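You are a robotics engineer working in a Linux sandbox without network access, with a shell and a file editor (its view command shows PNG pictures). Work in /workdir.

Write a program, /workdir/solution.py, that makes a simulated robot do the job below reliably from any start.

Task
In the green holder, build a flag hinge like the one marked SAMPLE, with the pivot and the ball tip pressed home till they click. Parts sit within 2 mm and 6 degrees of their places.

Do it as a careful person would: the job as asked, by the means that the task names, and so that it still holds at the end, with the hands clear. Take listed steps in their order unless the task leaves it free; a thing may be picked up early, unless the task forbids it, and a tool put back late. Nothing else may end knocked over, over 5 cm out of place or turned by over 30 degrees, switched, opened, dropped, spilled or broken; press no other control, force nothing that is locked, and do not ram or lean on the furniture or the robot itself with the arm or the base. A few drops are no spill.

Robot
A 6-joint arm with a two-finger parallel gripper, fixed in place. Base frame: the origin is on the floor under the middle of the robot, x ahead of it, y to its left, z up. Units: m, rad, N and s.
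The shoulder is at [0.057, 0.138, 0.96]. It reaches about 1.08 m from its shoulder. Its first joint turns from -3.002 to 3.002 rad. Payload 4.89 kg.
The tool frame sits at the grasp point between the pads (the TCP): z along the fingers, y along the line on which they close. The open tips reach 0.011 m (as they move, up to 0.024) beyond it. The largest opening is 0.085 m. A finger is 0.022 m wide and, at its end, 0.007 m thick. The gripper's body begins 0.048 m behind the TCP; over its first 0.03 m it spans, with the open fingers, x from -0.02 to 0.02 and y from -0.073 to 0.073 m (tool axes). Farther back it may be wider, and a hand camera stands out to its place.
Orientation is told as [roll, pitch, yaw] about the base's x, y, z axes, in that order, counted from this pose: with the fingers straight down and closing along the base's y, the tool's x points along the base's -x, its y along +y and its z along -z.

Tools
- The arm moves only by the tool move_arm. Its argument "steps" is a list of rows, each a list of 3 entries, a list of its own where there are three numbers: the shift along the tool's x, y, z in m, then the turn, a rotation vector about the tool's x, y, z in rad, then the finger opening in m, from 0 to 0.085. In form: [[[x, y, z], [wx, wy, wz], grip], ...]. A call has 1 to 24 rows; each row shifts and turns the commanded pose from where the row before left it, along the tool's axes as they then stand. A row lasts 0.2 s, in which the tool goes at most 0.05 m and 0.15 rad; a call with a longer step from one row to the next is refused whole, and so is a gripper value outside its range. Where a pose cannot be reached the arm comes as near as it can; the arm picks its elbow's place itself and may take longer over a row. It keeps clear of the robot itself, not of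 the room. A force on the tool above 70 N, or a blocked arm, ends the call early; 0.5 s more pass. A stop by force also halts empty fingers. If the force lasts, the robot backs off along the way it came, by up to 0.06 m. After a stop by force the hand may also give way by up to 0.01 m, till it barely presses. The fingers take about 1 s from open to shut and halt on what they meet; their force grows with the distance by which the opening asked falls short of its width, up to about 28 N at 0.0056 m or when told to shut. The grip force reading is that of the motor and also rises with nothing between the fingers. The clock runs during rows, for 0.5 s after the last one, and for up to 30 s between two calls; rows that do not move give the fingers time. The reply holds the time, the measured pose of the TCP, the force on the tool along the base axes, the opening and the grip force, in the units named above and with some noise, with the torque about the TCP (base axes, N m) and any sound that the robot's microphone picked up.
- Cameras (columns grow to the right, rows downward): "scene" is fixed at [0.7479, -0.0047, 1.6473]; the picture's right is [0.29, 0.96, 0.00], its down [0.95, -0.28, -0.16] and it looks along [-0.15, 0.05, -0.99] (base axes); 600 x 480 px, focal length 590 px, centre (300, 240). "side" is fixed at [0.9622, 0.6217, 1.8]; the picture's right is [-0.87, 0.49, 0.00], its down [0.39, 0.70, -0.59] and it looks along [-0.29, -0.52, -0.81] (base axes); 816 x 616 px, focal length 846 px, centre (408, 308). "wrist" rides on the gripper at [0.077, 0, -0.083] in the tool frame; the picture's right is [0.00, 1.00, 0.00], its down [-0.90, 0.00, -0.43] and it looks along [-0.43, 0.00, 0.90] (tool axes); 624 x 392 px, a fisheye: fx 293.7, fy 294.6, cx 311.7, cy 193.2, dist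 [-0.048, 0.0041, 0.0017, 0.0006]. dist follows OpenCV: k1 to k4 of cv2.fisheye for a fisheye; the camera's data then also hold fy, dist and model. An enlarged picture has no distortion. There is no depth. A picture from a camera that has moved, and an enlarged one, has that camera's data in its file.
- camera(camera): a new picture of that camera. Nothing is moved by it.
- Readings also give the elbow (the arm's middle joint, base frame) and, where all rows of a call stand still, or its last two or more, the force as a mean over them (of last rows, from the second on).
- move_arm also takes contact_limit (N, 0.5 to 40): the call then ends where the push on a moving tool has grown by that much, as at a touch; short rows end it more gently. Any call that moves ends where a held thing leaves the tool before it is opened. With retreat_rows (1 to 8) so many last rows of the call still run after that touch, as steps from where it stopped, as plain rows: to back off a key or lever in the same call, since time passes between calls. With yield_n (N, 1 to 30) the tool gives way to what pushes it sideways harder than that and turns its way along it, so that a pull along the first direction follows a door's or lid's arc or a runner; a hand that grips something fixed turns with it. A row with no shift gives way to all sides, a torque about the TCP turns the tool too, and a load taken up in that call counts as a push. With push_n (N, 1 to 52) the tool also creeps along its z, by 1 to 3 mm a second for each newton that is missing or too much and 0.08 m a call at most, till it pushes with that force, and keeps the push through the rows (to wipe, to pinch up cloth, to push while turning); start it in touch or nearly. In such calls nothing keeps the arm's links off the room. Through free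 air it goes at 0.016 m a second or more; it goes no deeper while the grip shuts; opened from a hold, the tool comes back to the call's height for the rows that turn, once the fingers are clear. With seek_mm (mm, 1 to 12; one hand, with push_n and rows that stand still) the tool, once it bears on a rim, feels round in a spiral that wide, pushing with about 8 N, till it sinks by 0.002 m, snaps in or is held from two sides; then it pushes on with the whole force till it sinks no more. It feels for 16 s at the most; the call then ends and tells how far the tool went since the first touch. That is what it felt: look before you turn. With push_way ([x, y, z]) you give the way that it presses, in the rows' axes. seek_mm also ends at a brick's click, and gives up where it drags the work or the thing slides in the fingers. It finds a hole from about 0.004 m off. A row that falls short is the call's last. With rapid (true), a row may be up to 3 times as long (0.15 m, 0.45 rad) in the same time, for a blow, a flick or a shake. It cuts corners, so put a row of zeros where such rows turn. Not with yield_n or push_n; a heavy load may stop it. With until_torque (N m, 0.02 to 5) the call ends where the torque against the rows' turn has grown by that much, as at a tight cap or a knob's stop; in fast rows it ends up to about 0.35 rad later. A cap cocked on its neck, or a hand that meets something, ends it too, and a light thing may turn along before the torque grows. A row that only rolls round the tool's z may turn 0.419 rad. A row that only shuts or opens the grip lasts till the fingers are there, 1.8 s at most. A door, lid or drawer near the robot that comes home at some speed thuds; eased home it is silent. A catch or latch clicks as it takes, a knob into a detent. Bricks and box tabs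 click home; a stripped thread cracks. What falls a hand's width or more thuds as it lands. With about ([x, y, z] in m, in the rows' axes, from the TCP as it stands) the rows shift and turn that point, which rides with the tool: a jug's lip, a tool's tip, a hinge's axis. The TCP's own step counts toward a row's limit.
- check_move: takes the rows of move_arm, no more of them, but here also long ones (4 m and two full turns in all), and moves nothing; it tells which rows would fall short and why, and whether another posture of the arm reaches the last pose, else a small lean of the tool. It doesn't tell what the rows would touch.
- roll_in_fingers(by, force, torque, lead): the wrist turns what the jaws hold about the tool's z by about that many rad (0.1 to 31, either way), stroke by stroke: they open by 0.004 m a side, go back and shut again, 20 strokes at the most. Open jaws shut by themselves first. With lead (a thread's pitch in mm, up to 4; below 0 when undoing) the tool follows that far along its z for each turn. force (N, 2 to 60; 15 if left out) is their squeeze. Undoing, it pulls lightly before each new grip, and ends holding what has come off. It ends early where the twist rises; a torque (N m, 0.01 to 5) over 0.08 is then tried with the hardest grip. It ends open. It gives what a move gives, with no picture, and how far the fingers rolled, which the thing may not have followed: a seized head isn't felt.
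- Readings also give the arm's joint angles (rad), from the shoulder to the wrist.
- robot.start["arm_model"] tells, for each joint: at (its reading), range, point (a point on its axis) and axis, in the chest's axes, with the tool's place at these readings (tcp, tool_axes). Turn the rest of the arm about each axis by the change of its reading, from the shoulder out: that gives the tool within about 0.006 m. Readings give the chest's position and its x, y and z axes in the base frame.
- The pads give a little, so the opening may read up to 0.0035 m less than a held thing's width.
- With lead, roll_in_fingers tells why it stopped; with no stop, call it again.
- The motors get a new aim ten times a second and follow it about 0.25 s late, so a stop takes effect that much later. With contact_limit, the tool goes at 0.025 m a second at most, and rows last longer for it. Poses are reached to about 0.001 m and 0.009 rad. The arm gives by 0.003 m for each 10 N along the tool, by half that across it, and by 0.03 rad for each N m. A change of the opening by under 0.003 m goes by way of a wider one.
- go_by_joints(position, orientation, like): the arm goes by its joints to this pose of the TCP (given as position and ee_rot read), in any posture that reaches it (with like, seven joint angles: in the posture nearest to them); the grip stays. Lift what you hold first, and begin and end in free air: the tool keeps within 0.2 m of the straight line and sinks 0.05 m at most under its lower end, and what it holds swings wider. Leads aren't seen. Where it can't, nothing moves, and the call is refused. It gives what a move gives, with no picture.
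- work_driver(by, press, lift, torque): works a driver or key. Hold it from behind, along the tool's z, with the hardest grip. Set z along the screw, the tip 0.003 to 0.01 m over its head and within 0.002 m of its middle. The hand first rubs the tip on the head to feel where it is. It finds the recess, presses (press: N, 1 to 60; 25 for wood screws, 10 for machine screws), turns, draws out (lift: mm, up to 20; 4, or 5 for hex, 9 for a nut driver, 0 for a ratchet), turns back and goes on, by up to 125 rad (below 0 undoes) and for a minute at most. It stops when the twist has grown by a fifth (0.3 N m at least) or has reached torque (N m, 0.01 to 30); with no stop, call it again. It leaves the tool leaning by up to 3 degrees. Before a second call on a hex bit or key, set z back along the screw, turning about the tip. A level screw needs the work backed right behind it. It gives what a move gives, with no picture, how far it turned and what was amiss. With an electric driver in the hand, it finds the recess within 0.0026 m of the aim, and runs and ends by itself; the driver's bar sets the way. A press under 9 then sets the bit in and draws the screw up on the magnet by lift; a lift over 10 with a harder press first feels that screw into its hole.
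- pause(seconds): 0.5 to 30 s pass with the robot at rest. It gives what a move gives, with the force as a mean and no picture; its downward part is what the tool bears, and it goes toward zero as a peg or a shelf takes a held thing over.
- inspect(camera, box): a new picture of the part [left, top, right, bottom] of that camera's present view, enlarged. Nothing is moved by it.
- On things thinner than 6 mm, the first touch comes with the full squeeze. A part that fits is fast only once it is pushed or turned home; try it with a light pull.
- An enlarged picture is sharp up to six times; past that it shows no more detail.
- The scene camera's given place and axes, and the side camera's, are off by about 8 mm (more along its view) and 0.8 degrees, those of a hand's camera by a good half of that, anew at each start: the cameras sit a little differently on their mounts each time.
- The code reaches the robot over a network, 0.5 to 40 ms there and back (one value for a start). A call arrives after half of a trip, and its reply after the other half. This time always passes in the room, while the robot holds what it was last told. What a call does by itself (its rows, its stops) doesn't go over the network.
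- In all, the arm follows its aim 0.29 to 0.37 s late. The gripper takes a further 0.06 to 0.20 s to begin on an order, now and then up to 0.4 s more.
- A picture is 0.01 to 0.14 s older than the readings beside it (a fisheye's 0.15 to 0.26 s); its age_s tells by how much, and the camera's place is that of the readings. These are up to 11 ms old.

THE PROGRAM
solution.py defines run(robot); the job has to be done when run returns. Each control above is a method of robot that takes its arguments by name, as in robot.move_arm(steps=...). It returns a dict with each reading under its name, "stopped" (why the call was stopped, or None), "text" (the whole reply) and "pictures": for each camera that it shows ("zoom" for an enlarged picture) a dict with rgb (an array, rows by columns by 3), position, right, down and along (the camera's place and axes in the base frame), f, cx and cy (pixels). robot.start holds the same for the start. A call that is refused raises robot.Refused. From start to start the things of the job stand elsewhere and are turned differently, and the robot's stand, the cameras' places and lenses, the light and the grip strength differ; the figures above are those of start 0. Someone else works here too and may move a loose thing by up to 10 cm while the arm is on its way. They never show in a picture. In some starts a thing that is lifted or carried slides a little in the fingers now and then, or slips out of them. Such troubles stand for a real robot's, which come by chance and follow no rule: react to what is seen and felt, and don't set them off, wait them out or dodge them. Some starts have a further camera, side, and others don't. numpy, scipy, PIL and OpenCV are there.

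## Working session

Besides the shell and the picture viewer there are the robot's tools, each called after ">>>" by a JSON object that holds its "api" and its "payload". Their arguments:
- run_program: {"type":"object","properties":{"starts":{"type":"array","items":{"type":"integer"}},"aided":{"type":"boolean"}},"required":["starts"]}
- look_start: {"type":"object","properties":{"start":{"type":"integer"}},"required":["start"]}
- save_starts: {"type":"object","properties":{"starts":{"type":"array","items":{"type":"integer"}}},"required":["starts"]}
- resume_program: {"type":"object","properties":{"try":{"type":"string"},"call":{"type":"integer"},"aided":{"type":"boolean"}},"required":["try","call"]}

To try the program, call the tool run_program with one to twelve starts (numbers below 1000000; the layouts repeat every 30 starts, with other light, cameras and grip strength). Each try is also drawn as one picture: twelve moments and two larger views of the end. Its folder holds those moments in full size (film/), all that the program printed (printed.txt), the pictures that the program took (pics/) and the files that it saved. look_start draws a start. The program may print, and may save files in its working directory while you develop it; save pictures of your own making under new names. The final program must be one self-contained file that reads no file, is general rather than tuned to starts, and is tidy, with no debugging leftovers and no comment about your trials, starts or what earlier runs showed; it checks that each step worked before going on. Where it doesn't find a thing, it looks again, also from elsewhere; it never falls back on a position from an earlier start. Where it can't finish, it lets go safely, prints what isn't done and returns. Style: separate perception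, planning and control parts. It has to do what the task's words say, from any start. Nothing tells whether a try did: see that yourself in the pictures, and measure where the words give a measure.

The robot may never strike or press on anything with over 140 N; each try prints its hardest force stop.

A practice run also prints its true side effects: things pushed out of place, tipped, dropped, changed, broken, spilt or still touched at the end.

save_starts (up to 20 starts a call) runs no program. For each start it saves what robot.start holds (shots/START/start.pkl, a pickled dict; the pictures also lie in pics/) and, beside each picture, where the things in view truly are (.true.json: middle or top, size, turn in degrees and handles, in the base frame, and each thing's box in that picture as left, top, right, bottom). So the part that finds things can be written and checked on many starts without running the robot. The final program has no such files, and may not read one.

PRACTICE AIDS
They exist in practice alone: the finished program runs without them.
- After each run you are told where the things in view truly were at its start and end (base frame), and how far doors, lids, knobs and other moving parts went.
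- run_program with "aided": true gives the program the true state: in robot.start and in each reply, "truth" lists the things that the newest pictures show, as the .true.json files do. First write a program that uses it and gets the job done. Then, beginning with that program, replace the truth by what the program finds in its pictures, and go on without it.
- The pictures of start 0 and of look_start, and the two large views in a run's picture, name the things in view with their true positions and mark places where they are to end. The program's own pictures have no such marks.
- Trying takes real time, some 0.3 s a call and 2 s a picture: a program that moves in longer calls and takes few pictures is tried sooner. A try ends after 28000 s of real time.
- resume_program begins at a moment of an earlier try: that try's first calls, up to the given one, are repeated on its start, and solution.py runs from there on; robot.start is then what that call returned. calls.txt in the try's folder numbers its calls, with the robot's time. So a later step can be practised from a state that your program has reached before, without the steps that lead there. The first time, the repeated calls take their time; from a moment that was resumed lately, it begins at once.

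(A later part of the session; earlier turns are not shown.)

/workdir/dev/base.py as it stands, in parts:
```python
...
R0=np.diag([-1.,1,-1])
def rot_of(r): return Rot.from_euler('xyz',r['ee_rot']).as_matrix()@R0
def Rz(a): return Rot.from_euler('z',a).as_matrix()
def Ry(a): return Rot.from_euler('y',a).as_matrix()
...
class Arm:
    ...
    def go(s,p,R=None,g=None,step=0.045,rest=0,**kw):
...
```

View /workdir/pics/a.png

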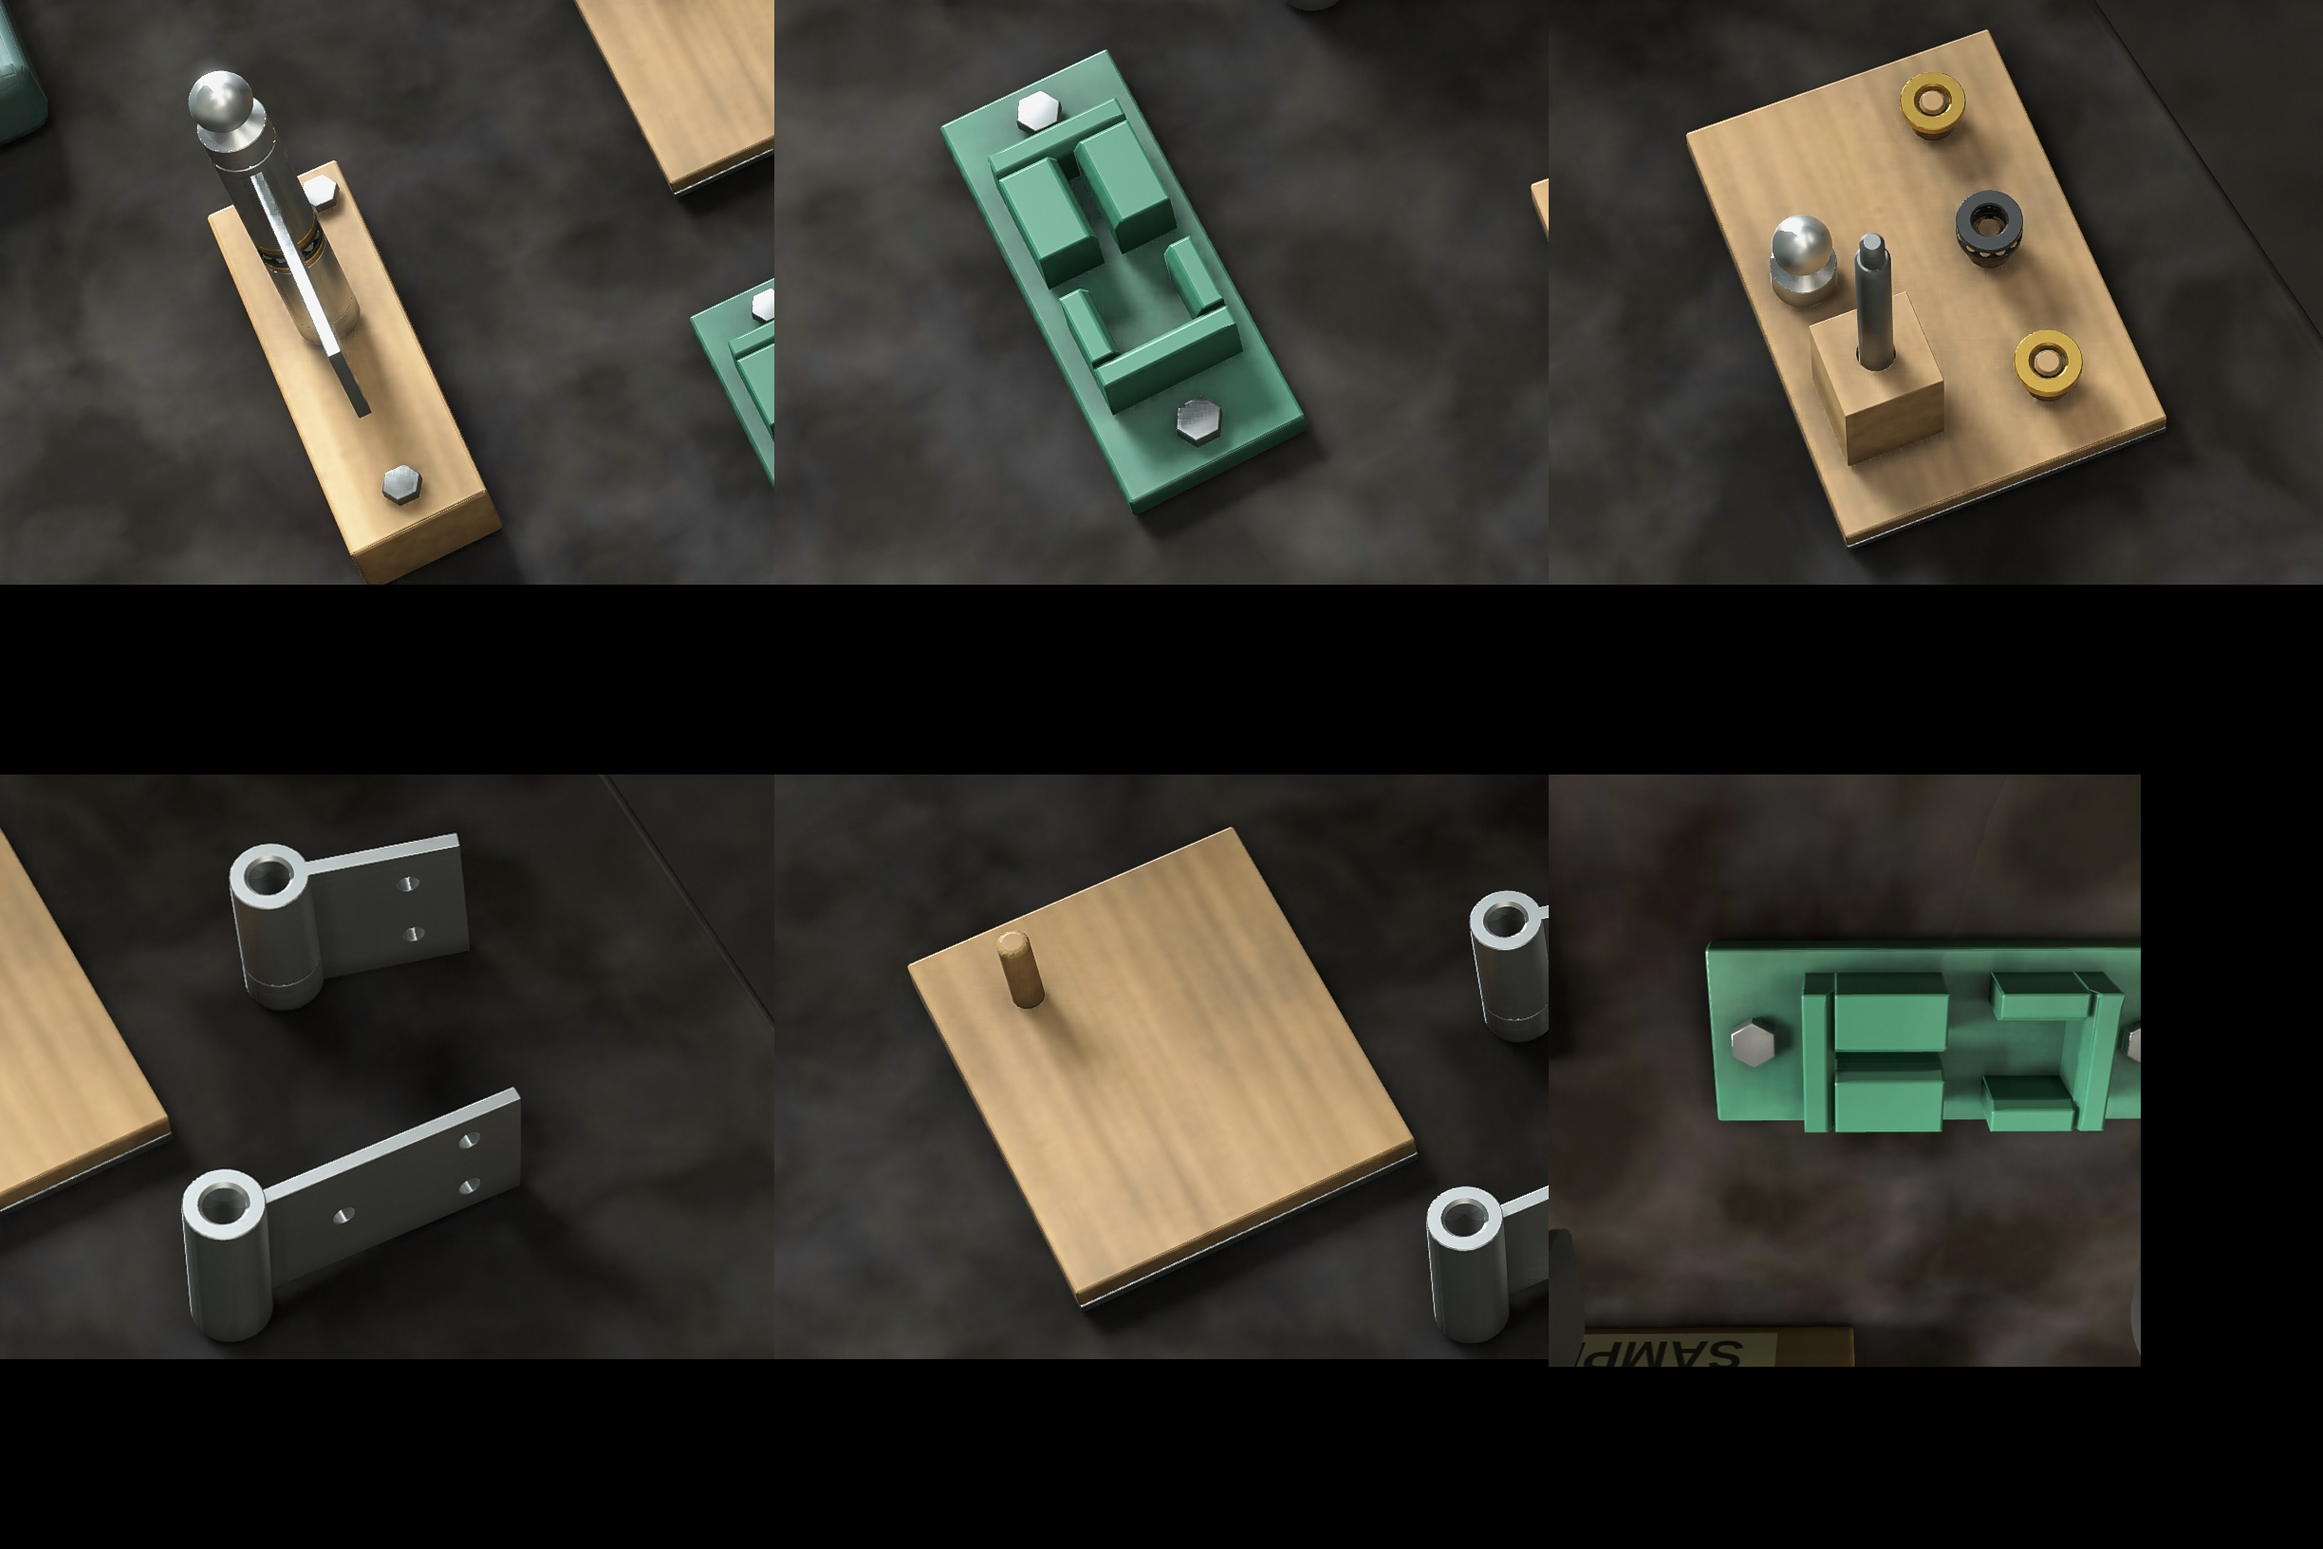

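View /workdir/runs/003_start0/pics/011_zoom.png

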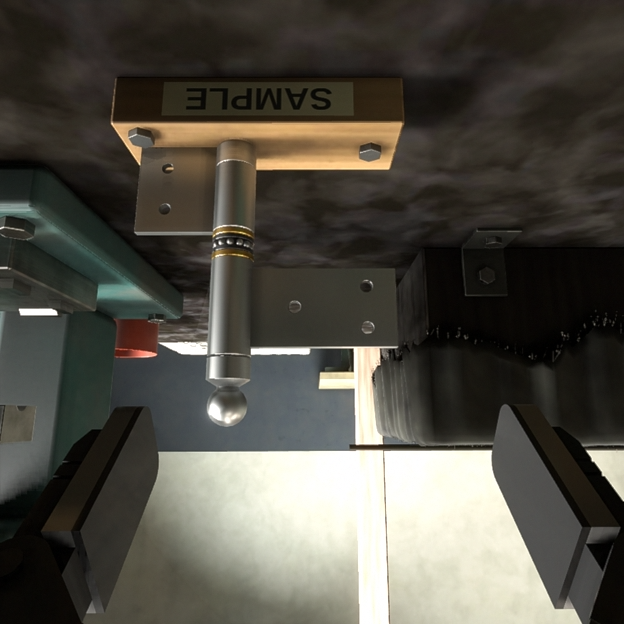

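```bash
cd /workdir; cat runs/003_start0/printed.txt | cut -c1-400 | head -40; cat runs/003_start0/pics/011_zoom.json
```

```text
[{'name': 'short hinge wing', 'centre': [0.706, -0.068, 0.773], 'size': [0.058, 0.02, 0.046], 'yaw': 164.0, 'tilt': 0, 'foot_top_z': [0.75, 0.796]}, {'name': 'brass washer', 'centre': [0.702, 0.222, 0.771], 'size': [0.02, 0.02, 0.003], 'yaw': -98.0, 'tilt': 0, 'foot_top_z': [0.77, 0.773]}, {'name': 'black ball race', 'centre': [0.696, 0.176, 0.774], 'size': [0.02, 0.02, 0.008], 'yaw': -98.0, 'tilt
{'position': array([0.9622, 0.6217, 1.8   ]), 'right': array([-0.8728,  0.488 ,  0.    ]), 'down': array([ 0.3932,  0.7032, -0.5924]), 'along': array([-0.2891, -0.5171, -0.8056]), 'f': 3832.9, 'cx': 1495.1, 'cy': -144.9, 'age_s': 0.027, 'rgb': (616, 816, 3)}
{'position': array([0.9622, 0.6217, 1.8   ]), 'right': array([-0.8728,  0.488 ,  0.    ]), 'down': array([ 0.3932,  0.7032, -0.5924]), 'along': array([-0.2891, -0.5171, -0.8056]), 'f': 4738.8, 'cx': 1124.8, 'cy': -459.2, 'age_s': 0.023, 'rgb': (616, 816, 3)}
{'position': array([0.9622, 0.6217, 1.8   ]), 'right': array([-0.8728,  0.488 ,  0.    ]), 'down': array([ 0.3932,  0.7032, -0.5924]), 'along': array([-0.2891, -0.5171, -0.8056]), 'f': 4009.8, 'cx': 422.2, 'cy': -412.2, 'age_s': 0.043, 'rgb': (616, 816, 3)}
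{'position': array([0.9622, 0.6217, 1.8   ]), 'right': array([-0.8728,  0.488 ,  0.    ]), 'down': array([ 0.3932,  0.7032, -0.5924]), 'along': array([-0.2891, -0.5171, -0.8056]), 'f': 5212.7, 'cx': 857.7, 'cy': 80.1, 'age_s': 0.04, 'rgb': (616, 816, 3)}
{'position': array([0.9622, 0.6217, 1.8   ]), 'right': array([-0.8728,  0.488 ,  0.    ]), 'down': array([ 0.3932,  0.7032, -0.5924]), 'along': array([-0.2891, -0.5171, -0.8056]), 'f': 4738.8, 'cx': 1292.8, 'cy': 128.8, 'age_s': 0.037, 'rgb': (616, 816, 3)}
clock: 2.9
position: [0.8497, 0.001, 0.9995]
ee_rot: [0.002, 0.0, 0.0]
force: [-0.2, -1.0, 0.2]
mean force: [0.58, -0.02, 0.28]
torque: [0.03, -0.02, -0.01]
gripper_width: 0.0855
grip_force: 0.1
joint angles: [-0.169, 0.744, 0.0, 0.908, 1.649, 1.569, -0.169]
elbow: [0.3451, -0.041, 1.274]
joints allow a turn about the tool's z of: [3.142, -2.793]
chest position: [-0.0002, -0.0002, 0.9602]
chest axes: [[1.0, 0.0, 0.0], [0.0, 1.0, 0.0], [0.0, 0.0, 1.0]] dict_keys([])
clock: 4.7
position: [0.8593, 0.0399, 0.8595]
ee_rot: [0.002, 0.0, 0.0]
force: [-0.1, -0.3, 0.0]
mean force: [0.12, 0.28, -0.82]
torque: [-0.01, -0.02, -0.01]
gripper_width: 0.0855
grip_force: 0.1
joint angles: [-0.119, 0.859, 0.0, 1.068, 1.925, 1.569, -0.119]
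elbow: [0.3782, -0.0302, 1.237]
joints allow a turn about the tool's z of: [3.142, -2.793]
chest position: [-0.0002, -0.0002, 0.9602]
chest axes: [[1.0, 0.0, 0.0], [0.0, 1.0, 0.0], [0.0, 0.0, 1.0]]
{'position': array([0.7827, 0.0383, 0.944 ]), 'right': array([-2.e-04,  1.e+00,  2.e-03]), 'down': array([ 9.028e-01, -7.000e-04,  4.299e-01]), 'along': array([ 0.4299,  0.0018, -0.9028]), 'f': 831.3, 'cx': 310.7, 'cy': 302.3, 'age_s': 0.196, 'rgb': (624, 624, 3)}
clock: 7.3
position: [0.8792, 0.0011, 0.9206]
ee_rot: [-0.002, -0.899, 0.0]
force: [0.2, -0.4, 0.6]
mean force: [-0.11, -0.04, 0.33]
torque: [0.0, 0.02, 0.05]
gripper_width: 0.0855
{"position": [0.7666, 0.0002, 0.9133], "right": [0.0014, 1.0, -0.0022], "down": [0.2251, 0.0017, 0.9744], "along": [0.9744, -0.0018, -0.2251], "f": 480.4, "cx": 316.3, "cy": 304.4, "age_s": 0.214}
```

```bash
cd /workdir; cat >> dev/base.py <<'EOF'
CAM=np.array([0.077,0,-0.083])
CAX=np.array([[0,1,0],[-0.9027,0,-0.4303],[-0.4303,0,0.9027]])
def fish(v):
    v=np.atleast_2d(v); r=np.hypot(v[:,0],v[:,1]); t=np.arctan2(r,v[:,2]); td=t*(1-0.048*t**2+0.0041*t**4+0.0017*t**6+0.0006*t**8)
    return np.c_[311.7+293.7*td*v[:,0]/np.maximum(r,1e-9),193.2+294.6*td*v[:,1]/np.maximum(r,1e-9)]
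def shot(a,target,half,log=None,name=''):
    R=rot_of(a.r); p=np.array(a.r['position'])
    v=CAX@(R.T@(np.array(target)-p)-CAM); u=fish(v)[0]; h=max(52,294*half/np.linalg.norm(v))
    box=[max(0,u[0]-h),max(0,u[1]-h),min(624,u[0]+h),min(392,u[1]+h)]
    r=a.robot.inspect(camera='wrist',box=[int(b) for b in box]); z=r['pictures']['zoom']
    z=dict(z,p=r.get('position'),e=r.get('ee_rot'),p0=a.r['position'],e0=a.r['ee_rot'],w=a.r['gripper_width'],name=name,box=box)
    if log is not None: log.append(z)
    return z
def view(a,target,yaw,lean,dist,off=0.0):
    R=Rz(yaw)@Ry(-lean)@R0
    d=CAX[2]*np.cos(off)-CAX[1]*np.sin(off)
    p=np.array(target)-R@(CAM+d*dist)
    return a.go(p,R,rest=2)
EOF
cat dev/base.py > solution.py; cat >> solution.py <<'EOF'
def run(robot):
    a=Arm(robot); log=[]
    r=robot.inspect(camera='wrist',box=[400,10,600,150]); print(r.keys(), r['text'], {k:(v if k!='rgb' else v.shape) for k,v in r['pictures']['zoom'].items()})
    a.go([0.8,0.0,1.0],R0)
    for name,t,half,dist in [('holder',[0.83,0.055,0.765],0.065,0.22),('short',[0.712,-0.07,0.775],0.04,0.2),('long',[0.743,0.009,0.775],0.052,0.2),('board',[0.718,0.173,0.79],0.08,0.26),('pivot',[0.749,0.204,0.84],0.04,0.2),('ball',[0.749,0.158,0.777],0.025,0.23),('race',[0.696,0.176,0.774],0.025,0.2),('washer',[0.689,0.131,0.771],0.025,0.18),('peg',[0.82,-0.105,0.765],0.085,0.22)]:
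        for yaw,lean in [(-2.2,0),(-1.2,0.25),(0,-0.44),(0,0.3),(1.3,0.0)][::1 if name in('holder','long','pivot','race','peg') else -1]:
            view(a,t,yaw,lean,dist); shot(a,t,half,log,name); print(name,yaw,lean,np.round(a.r['position']-a.p,4),a.r['ee_rot'])
    a.go([0.7,0.0,1.0],R0)
    t=[0.995,-0.03,0.85]
    for yaw,lean in [(-0.5,0.5),(0,0.9),(0.5,0.6)]:
        view(a,t,yaw,lean,0.24); shot(a,t,0.09,log,'sample')
    a.go([0.75,0.17,0.95],R0)
    for g in [0.085,0.06,0.04,0.02,0.01,0.0]:
        a.go(a.p,g=g,rest=6); shot(a,a.p+[0,0,-0.005],0.06 if g>0.03 else 0.035,log,'fingers'); print(g,a.r['gripper_width'],a.r['grip_force'])
    r=robot.camera(camera='wrist')
    pickle.dump(log,open('geo0.pkl','wb'))
EOF
```

```text
(no output)
```

>>> {"api": "run_program", "payload": {"starts": [0]}}

```text
start 0: the program ran to its end; ended at 143 s after 113 calls; force stops 0; side effects: none; picture: runs/004_start0/film.png
truly, at the start (base frame, m): short hinge wing middle [0.706, -0.068, 0.773], turned 164.0 degrees; brass washer middle [0.702, 0.222, 0.771], turned -98.0 degrees; black ball race middle [0.696, 0.176, 0.774], turned -98.0 degrees; brass washer middle [0.689, 0.131, 0.771], turned -98.0 degrees; long hinge wing middle [0.743, 0.009, 0.772], turned 179.0 degrees; stepped pivot middle [0.749, 0.204, 0.812], turned -98.0 degrees; ball tip middle [0.749, 0.158, 0.775], turned 85.0 degrees; parts board middle [0.718, 0.173, 0.772], turned -98.0 degrees
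truly, at the end (base frame, m): short hinge wing middle [0.706, -0.068, 0.773], turned 164.0 degrees; brass washer middle [0.703, 0.237, 0.771], turned -93.0 degrees; black ball race middle [0.701, 0.192, 0.774], turned -93.0 degrees; brass washer middle [0.698, 0.146, 0.771], turned -93.0 degrees; long hinge wing middle [0.743, 0.009, 0.772], turned 179.0 degrees; stepped pivot middle [0.751, 0.224, 0.812], turned -102.0 degrees; ball tip middle [0.754, 0.178, 0.775], turned 90.0 degrees; parts board middle [0.722, 0.191, 0.772], turned -93.0 degrees; parts board middle [0.82, -0.105, 0.768], turned -90.0 degrees
truly, parts that move: press ram slides from 0 (shut) to 86 (open) mm: -0 at the start, -0 to -0 on the way, -0 at the end
-0.014, -0.33, -0.039]
short 0 -0.44 [-0.0078  0.0057 -0.002 ] [-0.015, 0.414, -0.047]
short -1.2 0.25 [-0.007   0.0083 -0.0039] [0.021, -0.274, -1.248]
short -2.2 0 [-0.0079  0.0078 -0.0035] [0.029, 0.006, -2.243]
long -2.2 0 [-0.0039  0.0064 -0.0039] [0.029, 0.006, -2.243]
long -1.2 0.25 [-0.0034  0.0071 -0.0049] [0.019, -0.278, -1.252]
long 0 -0.44 [-0.0047  0.0061 -0.0026] [-0.019, 0.414, -0.056]
long 0 0.3 [-0.004   0.008  -0.0051] [-0.014, -0.327, -0.04]
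long 1.3 0.0 [-0.0054  0.0063 -0.0033] [-0.028, 0.007, 1.253]
board 1.3 0.0 [-0.0005  0.0092 -0.0068] [-0.03, 0.007, 1.253]
board 0 0.3 [ 0.0013  0.0116 -0.0086] [-0.016, -0.328, -0.038]
board 0 -0.44 [-0.0003  0.0075 -0.0069] [-0.019, 0.414, -0.051]
board -1.2 0.25 [ 0.0035  0.0096 -0.0091] [0.021, -0.272, -1.25]
board -2.2 0 [ 0.0011  0.0092 -0.0074] [0.03, 0.0, -2.241]
pivot -2.2 0 [ 0.0028  0.0089 -0.0066] [0.03, 0.0, -2.241]
pivot -1.2 0.25 [ 0.0037  0.0078 -0.007 ] [0.016, -0.274, -1.253]
pivot 0 -0.44 [ 0.0026  0.0055 -0.005 ] [-0.017, 0.412, -0.049]
pivot 0 0.3 [ 0.0027  0.009  -0.0072] [-0.016, -0.328, -0.038]
pivot 1.3 0.0 [ 0.0018  0.0072 -0.006 ] [-0.028, 0.007, 1.259]
ball 1.3 0.0 [-0.0009  0.0072 -0.006 ] [-0.028, 0.007, 1.259]
ball 0 0.3 [ 0.0008  0.0091 -0.0086] [-0.019, -0.33, -0.035]
ball 0 -0.44 [ 0.0019  0.0063 -0.0055] [-0.016, 0.412, -0.052]
ball -1.2 0.25 [ 0.0034  0.0073 -0.0067] [0.021, -0.274, -1.253]
ball -2.2 0 [ 0.0007  0.0059 -0.0062] [0.03, 0.005, -2.245]
race -2.2 0 [ 0.0024  0.0081 -0.0077] [0.031, 0.005, -2.244]
race -1.2 0.25 [ 0.0034  0.0092 -0.0081] [0.016, -0.274, -1.246]
race 0 -0.44 [ 0.002   0.0068 -0.0063] [-0.016, 0.412, -0.051]
race 0 0.3 [ 0.0028  0.0101 -0.0086] [-0.018, -0.327, -0.041]
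race 1.3 0.0 [ 0.0016  0.0091 -0.008 ] [-0.028, 0.009, 1.258]
washer 1.3 0.0 [ 0.0014  0.0078 -0.0064] [-0.028, 0.007, 1.258]
washer 0 0.3 [ 0.0007  0.0097 -0.0076] [-0.014, -0.33, -0.044]
washer 0 -0.44 [ 0.0014  0.008  -0.0056] [-0.016, 0.414, -0.049]
washer -1.2 0.25 [ 0.0016  0.009  -0.0066] [0.023, -0.276, -1.248]
washer -2.2 0 [ 0.0004  0.0087 -0.0071] [0.028, 0.0, -2.245]
peg -2.2 0 [-0.0099  0.0022  0.    ] [0.032, 0.003, -2.244]
peg -1.2 0.25 [-0.0078  0.0038 -0.0018] [0.016, -0.276, -1.248]
peg 0 -0.44 [-0.0094  0.0018  0.0005] [-0.018, 0.413, -0.049]
peg 0 0.3 [-0.0087  0.0053 -0.001 ] [-0.019, -0.326, -0.04]
peg 1.3 0.0 [-0.0114  0.0039 -0.0001] [-0.028, 0.005, 1.253]
0.085 0.0855 0.0
0.06 0.0605 0.1
0.04 0.0407 0.1
0.02 0.0204 0.1
0.01 0.0105 0.1
0.0 0.0 21.4
```

```bash
cd /workdir; head -30 runs/004_start0/printed.txt | cut -c1-700; ls runs/004_start0; python3 -c "
import pickle,numpy as np
from PIL import Image
L=pickle.load(open('runs/004_start0/geo0.pkl','rb'))
print(len(L),[(z['rgb'].shape[:2],round(z['f'])) for z in L[::6]])
M=Image.new('RGB',(312*9,312*6))
for i,z in enumerate(L): M.paste(Image.fromarray(z['rgb']).resize((312,312)),((i//5)*312,(i%5)*312) if i<45 else ((i-45)*312,5*312))
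M.resize((2106,1404)).save('pics/a.png')
"
```

```text
dict_keys(['stopped', 'text', '1.07 times; it has an f, cx and cy of its own', 'pictures']) 1.07 times; it has an f, cx and cy of its own {'position': array([0.4648, 0.1428, 1.0976]), 'right': array([-4.0e-04,  1.0e+00,  2.2e-03]), 'down': array([ 9.028e-01, -6.000e-04,  4.299e-01]), 'along': array([ 0.4299,  0.0022, -0.9028]), 'f': 313.4, 'cx': -48.2, 'cy': 671.9, 'age_s': 0.213, 'rgb': (624, 624, 3)}
holder -2.2 0 [-0.0001  0.      0.    ] [0.003, 0.0, -2.203]
holder -1.2 0.25 [-0.0003 -0.     -0.0005] [0.002, -0.251, -1.201]
holder 0 -0.44 [-0.0024  0.0015 -0.0019] [-0.015, 0.41, -0.054]
holder 0 0.3 [-0.003   0.0052 -0.005 ] [-0.01, -0.326, -0.042]
holder 1.3 0.0 [-0.0041  0.0033 -0.0009] [-0.028, 0.003, 1.253]
short 1.3 0.0 [-0.0069  0.008  -0.0032] [-0.03, 0.002, 1.253]
short 0 0.3 [-0.0085  0.0095 -0.0043] [-0.014, -0.33, -0.039]
short 0 -0.44 [-0.0078  0.0057 -0.002 ] [-0.015, 0.414, -0.047]
short -1.2 0.25 [-0.007   0.0083 -0.0039] [0.021, -0.274, -1.248]
short -2.2 0 [-0.0079  0.0078 -0.0035] [0.029, 0.006, -2.243]
long -2.2 0 [-0.0039  0.0064 -0.0039] [0.029, 0.006, -2.243]
long -1.2 0.25 [-0.0034  0.0071 -0.0049] [0.019, -0.278, -1.252]
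long 0 -0.44 [-0.0047  0.0061 -0.0026] [-0.019, 0.414, -0.056]
long 0 0.3 [-0.004   0.008  -0.0051] [-0.014, -0.327, -0.04]
long 1.3 0.0 [-0.0054  0.0063 -0.0033] [-0.028, 0.007, 1.253]
board 1.3 0.0 [-0.0005  0.0092 -0.0068] [-0.03, 0.007, 1.253]
board 0 0.3 [ 0.0013  0.0116 -0.0086] [-0.016, -0.328, -0.038]
board 0 -0.44 [-0.0003  0.0075 -0.0069] [-0.019, 0.414, -0.051]
board -1.2 0.25 [ 0.0035  0.0096 -0.0091] [0.021, -0.272, -1.25]
board -2.2 0 [ 0.0011  0.0092 -0.0074] [0.03, 0.0, -2.241]
pivot -2.2 0 [ 0.0028  0.0089 -0.0066] [0.03, 0.0, -2.241]
pivot -1.2 0.25 [ 0.0037  0.0078 -0.007 ] [0.016, -0.274, -1.253]
pivot 0 -0.44 [ 0.0026  0.0055 -0.005 ] [-0.017, 0.412, -0.049]
pivot 0 0.3 [ 0.0027  0.009  -0.0072] [-0.016, -0.328, -0.038]
pivot 1.3 0.0 [ 0.0018  0.0072 -0.006 ] [-0.028, 0.007, 1.259]
ball 1.3 0.0 [-0.0009  0.0072 -0.006 ] [-0.028, 0.007, 1.259]
ball 0 0.3 [ 0.0008  0.0091 -0.0086] [-0.019, -0.33, -0.035]
ball 0 -0.44 [ 0.0019  0.0063 -0.0055] [-0.016, 0.412, -0.052]
ball -1.2 0.25 [ 0.0034  0.0073 -0.0067] [0.021, -0.274, -1.253]
calls.txt
film
film.png
geo0.pkl
pics
printed.txt
solution.py
54 [((624, 624), 981), ((624, 624), 1523), ((624, 624), 1106), ((624, 624), 917), ((624, 624), 1441), ((624, 624), 1705), ((624, 624), 1712), ((624, 624), 702), ((624, 624), 403)]
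```

View /workdir/pics/a.png

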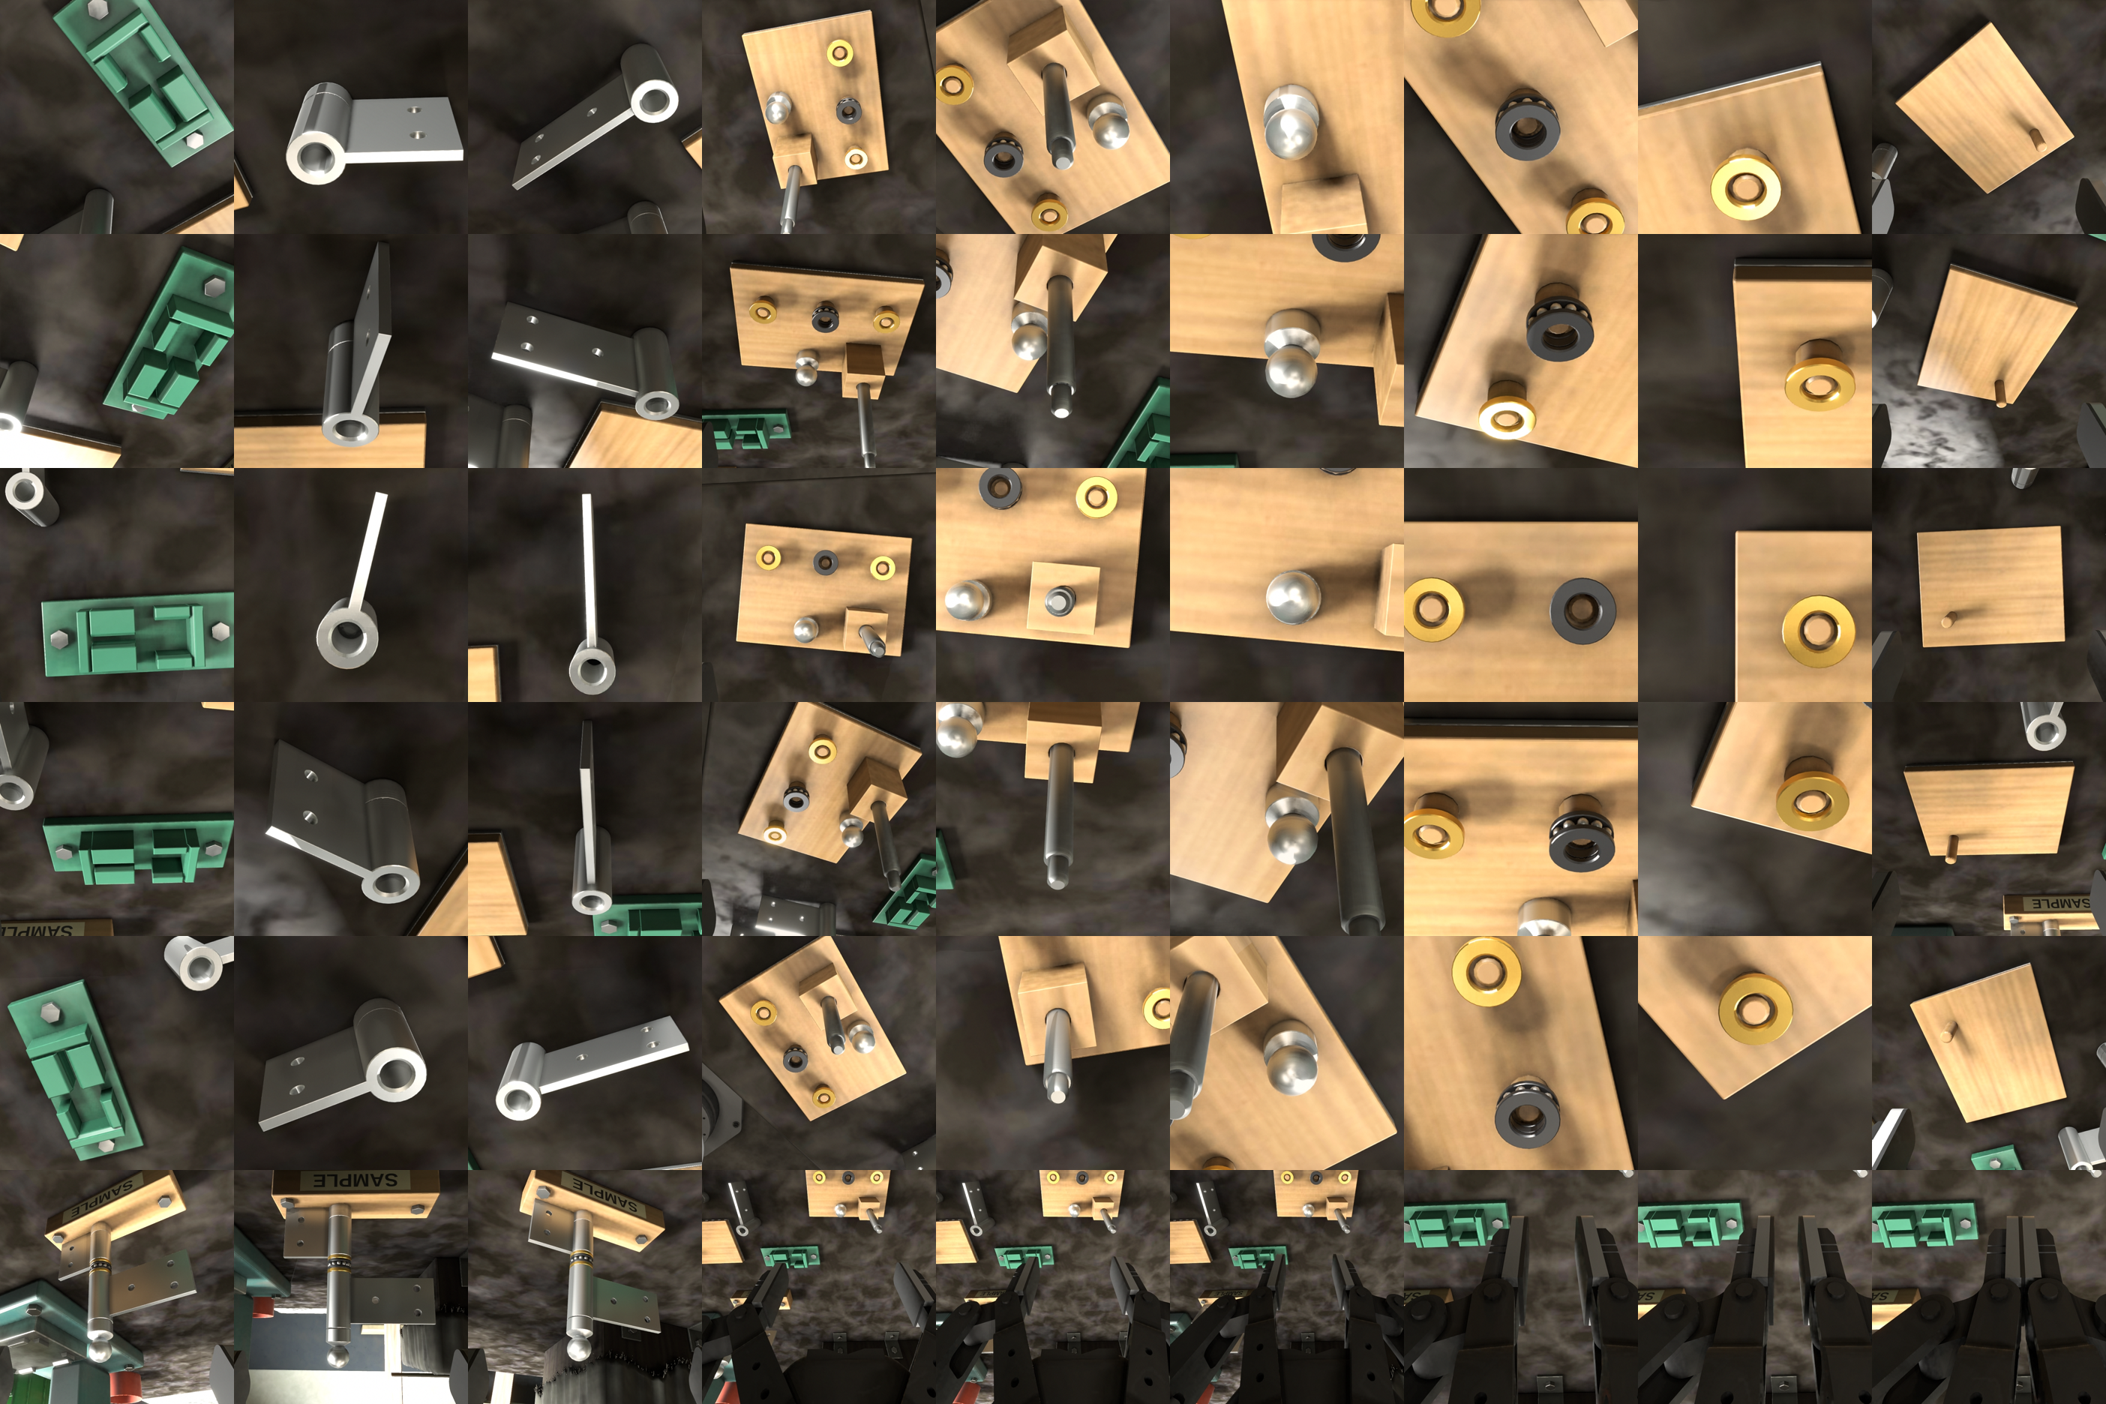

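```bash
cd /workdir; python3 -c "
import pickle,numpy as np
from PIL import Image
L=pickle.load(open('runs/004_start0/geo0.pkl','rb'))
M=Image.new('RGB',(624*3,624*2))
for k,i in enumerate([2,5,11,23,26,46]): M.paste(Image.fromarray(L[i]['rgb']),((k%3)*624,(k//3)*624))
M.save('pics/a.png')
import sys; sys.path.insert(0,'dev')
from base import *
out=[]
for z in L:
    R=rot_of({'ee_rot':z['e0']}); out.append(np.r_[R.T@(z['position']-z['p0']),R.T@z['along'],R.T@z['right']])
print(np.round(np.mean(out,0),5),np.round(np.std(out,0),5))
out=[]
for i in range(30):
    s=pickle.load(open(f'shots/{i}/start.pkl','rb')); z=s['pictures']['wrist'];R=rot_of(s); out.append(np.r_[R.T@(z['position']-s['position']),R.T@z['along'],R.T@z['right'],z['f'],z['cx'],z['cy']])
print(np.round(np.mean(out,0),5),np.round(np.std(out,0),5))
"
```

```text
[ 7.6560e-02 -5.7000e-04 -8.4170e-02 -4.3027e-01  8.0000e-05  9.0271e-01
  2.7000e-04  1.0000e+00  4.0000e-05] [8.8e-04 8.1e-04 2.2e-04 5.4e-04 6.7e-04 2.8e-04 5.8e-04 4.0e-05 6.7e-04]
[ 7.6820e-02 -1.6000e-04 -8.4040e-02 -4.3035e-01  3.0000e-05  9.0268e-01
  9.0000e-05  1.0000e+00  0.0000e+00  2.9370e+02  3.1170e+02  1.9320e+02] [0.00075 0.00074 0.00049 0.00086 0.00092 0.00041 0.00093 0.      0.00095
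 0.      0.      0.     ]
```

View /workdir/pics/a.png

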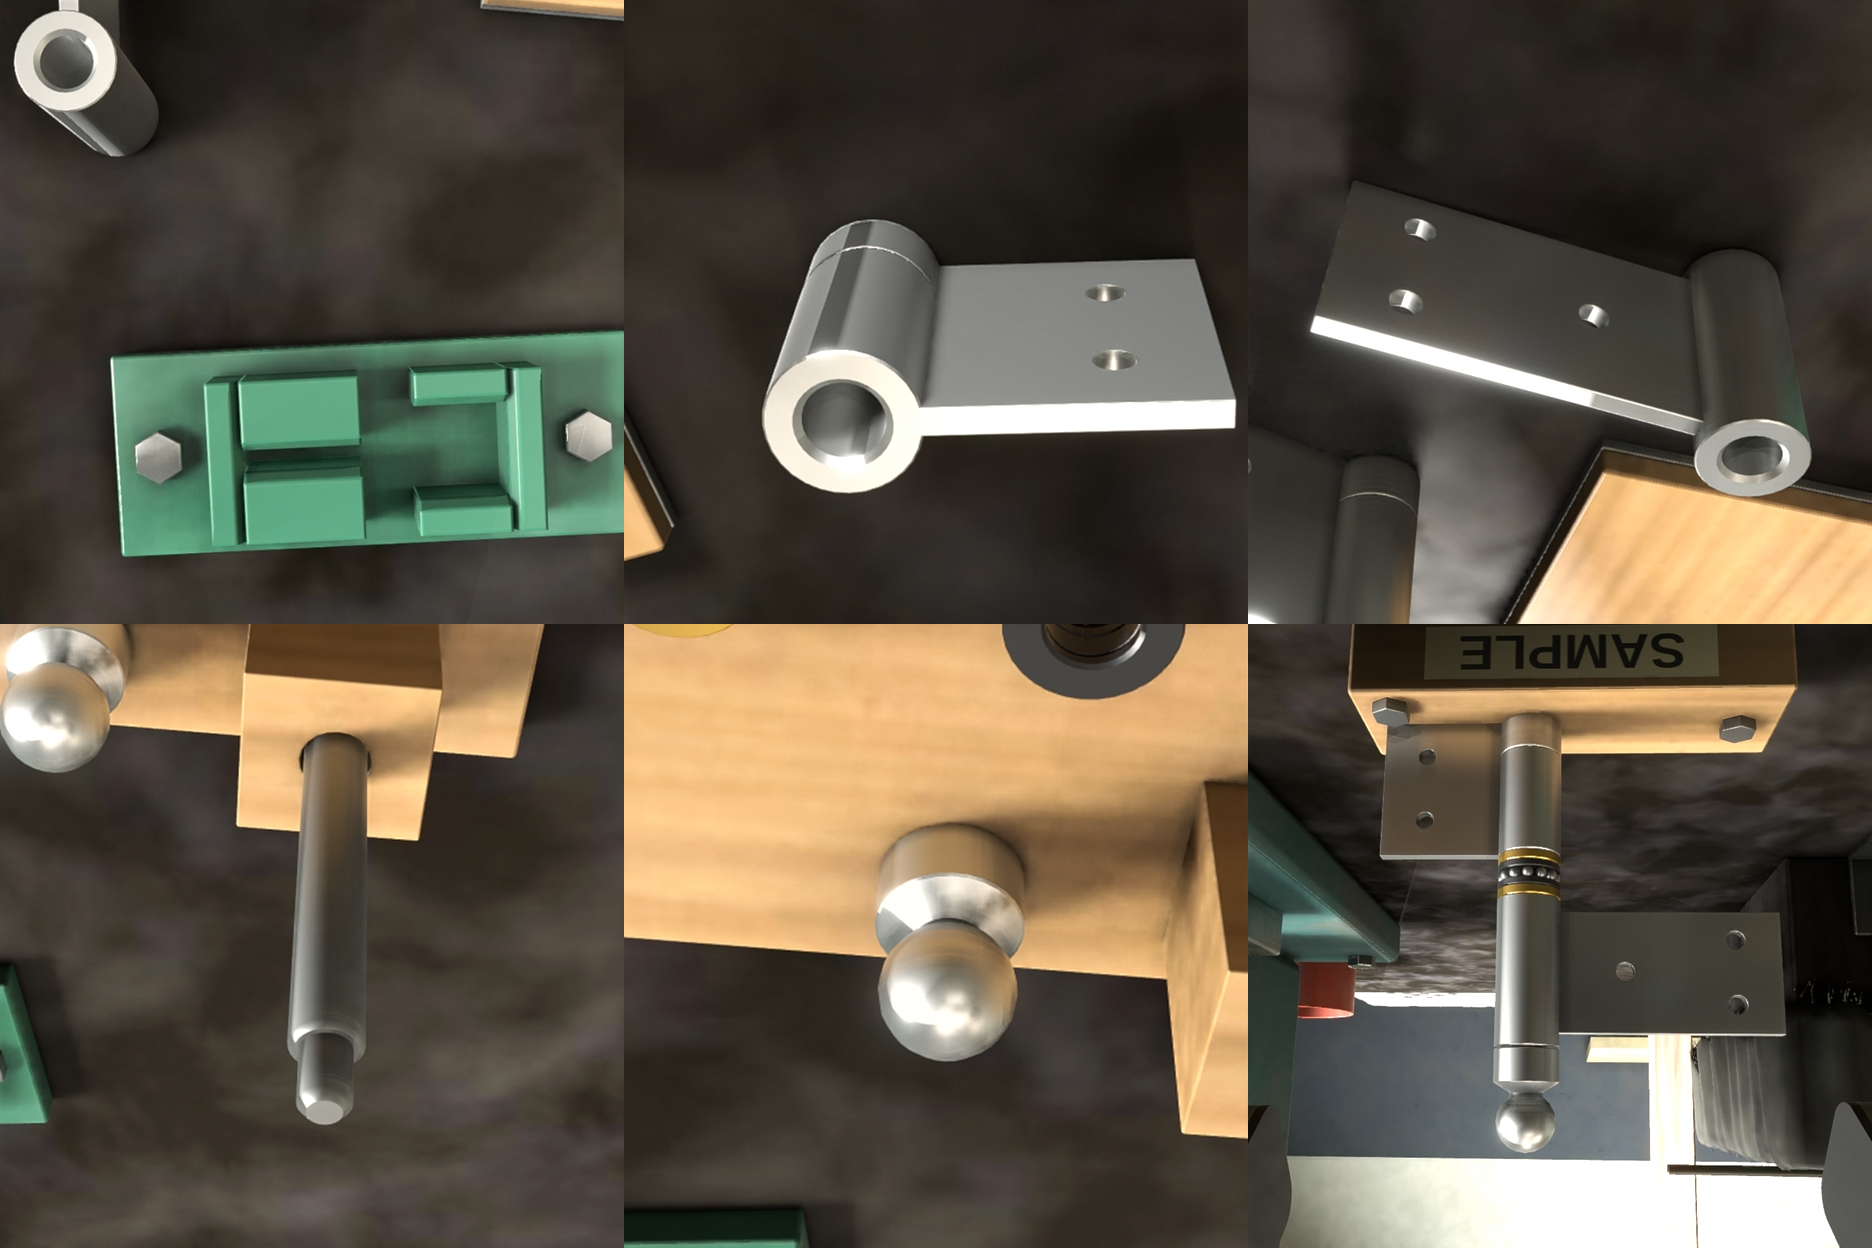

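```bash
cd /workdir; python3 -c "
import pickle,numpy as np
import sys; sys.path.insert(0,'dev')
from base import *
np.set_printoptions(suppress=True,linewidth=150,precision=2)
L=pickle.load(open('runs/004_start0/geo0.pkl','rb'))
A=[];b=[]
for z in L:
    Rc=np.array([z['right'],z['down'],z['along']]); R=Rc.T@CAX
    A.append(np.c_[R,np.eye(3)]); b.append(z['position']-z['p0'])
A=np.vstack(A);b=np.concatenate(b);x=np.linalg.lstsq(A,b,rcond=None)[0];print(x*1000); r=(b-A@x).reshape(-1,3)*1000;print(r.std(0))
for z,rr in list(zip(L,r))[::4]:
    Rc=np.array([z['right'],z['down'],z['along']]); R=Rc.T@CAX
    print(z['e0'],rr,Rot.from_matrix(R@rot_of({'ee_rot':z['e0']}).T).as_rotvec()*1000)
for i in range(12):
    s=pickle.load(open(f'shots/{i}/start.pkl','rb')); z=s['pictures']['wrist'];Rc=np.array([z['right'],z['down'],z['along']]); R=Rc.T@CAX; m=s['arm_model']
    print(i,(z['position']-s['position']-R@x[:3])*1000, (np.array(m['tcp'])+[0,0,.96]-s['position'])*1000)
"
```

```text
[ 76.91   0.04 -82.92   0.16  -1.23   1.38]
[0.19 0.17 0.17]
[0.003, 0.0, -2.203] [0.25 0.03 0.25] [-1.06 -0.37  0.95]
[-0.028, 0.003, 1.253] [-0.27 -0.03 -0.05] [-0.67 -0.3   0.47]
[0.021, -0.274, -1.248] [-0.06  0.04 -0.28] [-0.96 -0.26  0.78]
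[-0.019, 0.414, -0.056] [-0.06 -0.26  0.01] [-1.21 -0.66  0.89]
[-0.016, -0.328, -0.038] [-0.02  0.14 -0.01] [ 0.39 -0.82 -0.62]
[0.03, 0.0, -2.241] [-0.07 -0.02  0.05] [-0.11  0.35  1.08]
[-0.028, 0.007, 1.259] [ 0.42  0.19 -0.26] [-0.45  0.83 -1.  ]
[0.021, -0.274, -1.253] [-0.11 -0.03  0.01] [-1.02 -0.21  0.79]
[-0.016, 0.412, -0.051] [0.09 0.07 0.14] [-0.92  0.09  0.06]
[-0.014, -0.33, -0.044] [ 0.08 -0.14  0.24] [-0.72  0.76  0.59]
[0.032, 0.003, -2.244] [-0.15 -0.1   0.1 ] [0.54 0.58 0.16]
[-0.028, 0.005, 1.253] [-0.09  0.01  0.08] [-0.55  0.86  0.09]
[-0.014, -0.023, -0.046] [-0.23  0.29  0.05] [0.15 0.5  0.95]
[-0.014, -0.023, -0.046] [-0.23  0.29  0.05] [0.15 0.5  0.95]
0 [-0.01 -1.07  1.47] [-0.2  0.1  0.2]
1 [-1.21 -0.15  1.27] [0.1 0.1 0. ]
2 [-0.49 -0.84  0.87] [ 0.   0.2 -0. ]
3 [-0.29 -1.06  0.98] [-0.1  0.  -0.2]
4 [-1.09  0.17  1.58] [-0.2 -0.1  0. ]
5 [-0.35 -0.93  1.11] [0.1 0.1 0.1]
6 [ 0.28 -1.2   1.46] [0.  0.2 0. ]
7 [1.48 0.64 1.55] [0.1 0.4 0.2]
8 [-0.87 -0.27  1.09] [-0.1  0.  -0.1]
9 [ 1.02 -0.31  1.29] [-0.1  0.2 -0. ]
10 [-0.46 -1.06  1.31] [-0.1  0.1  0.1]
11 [-0.93 -0.37  0.93] [-0.1  0.   0. ]
```

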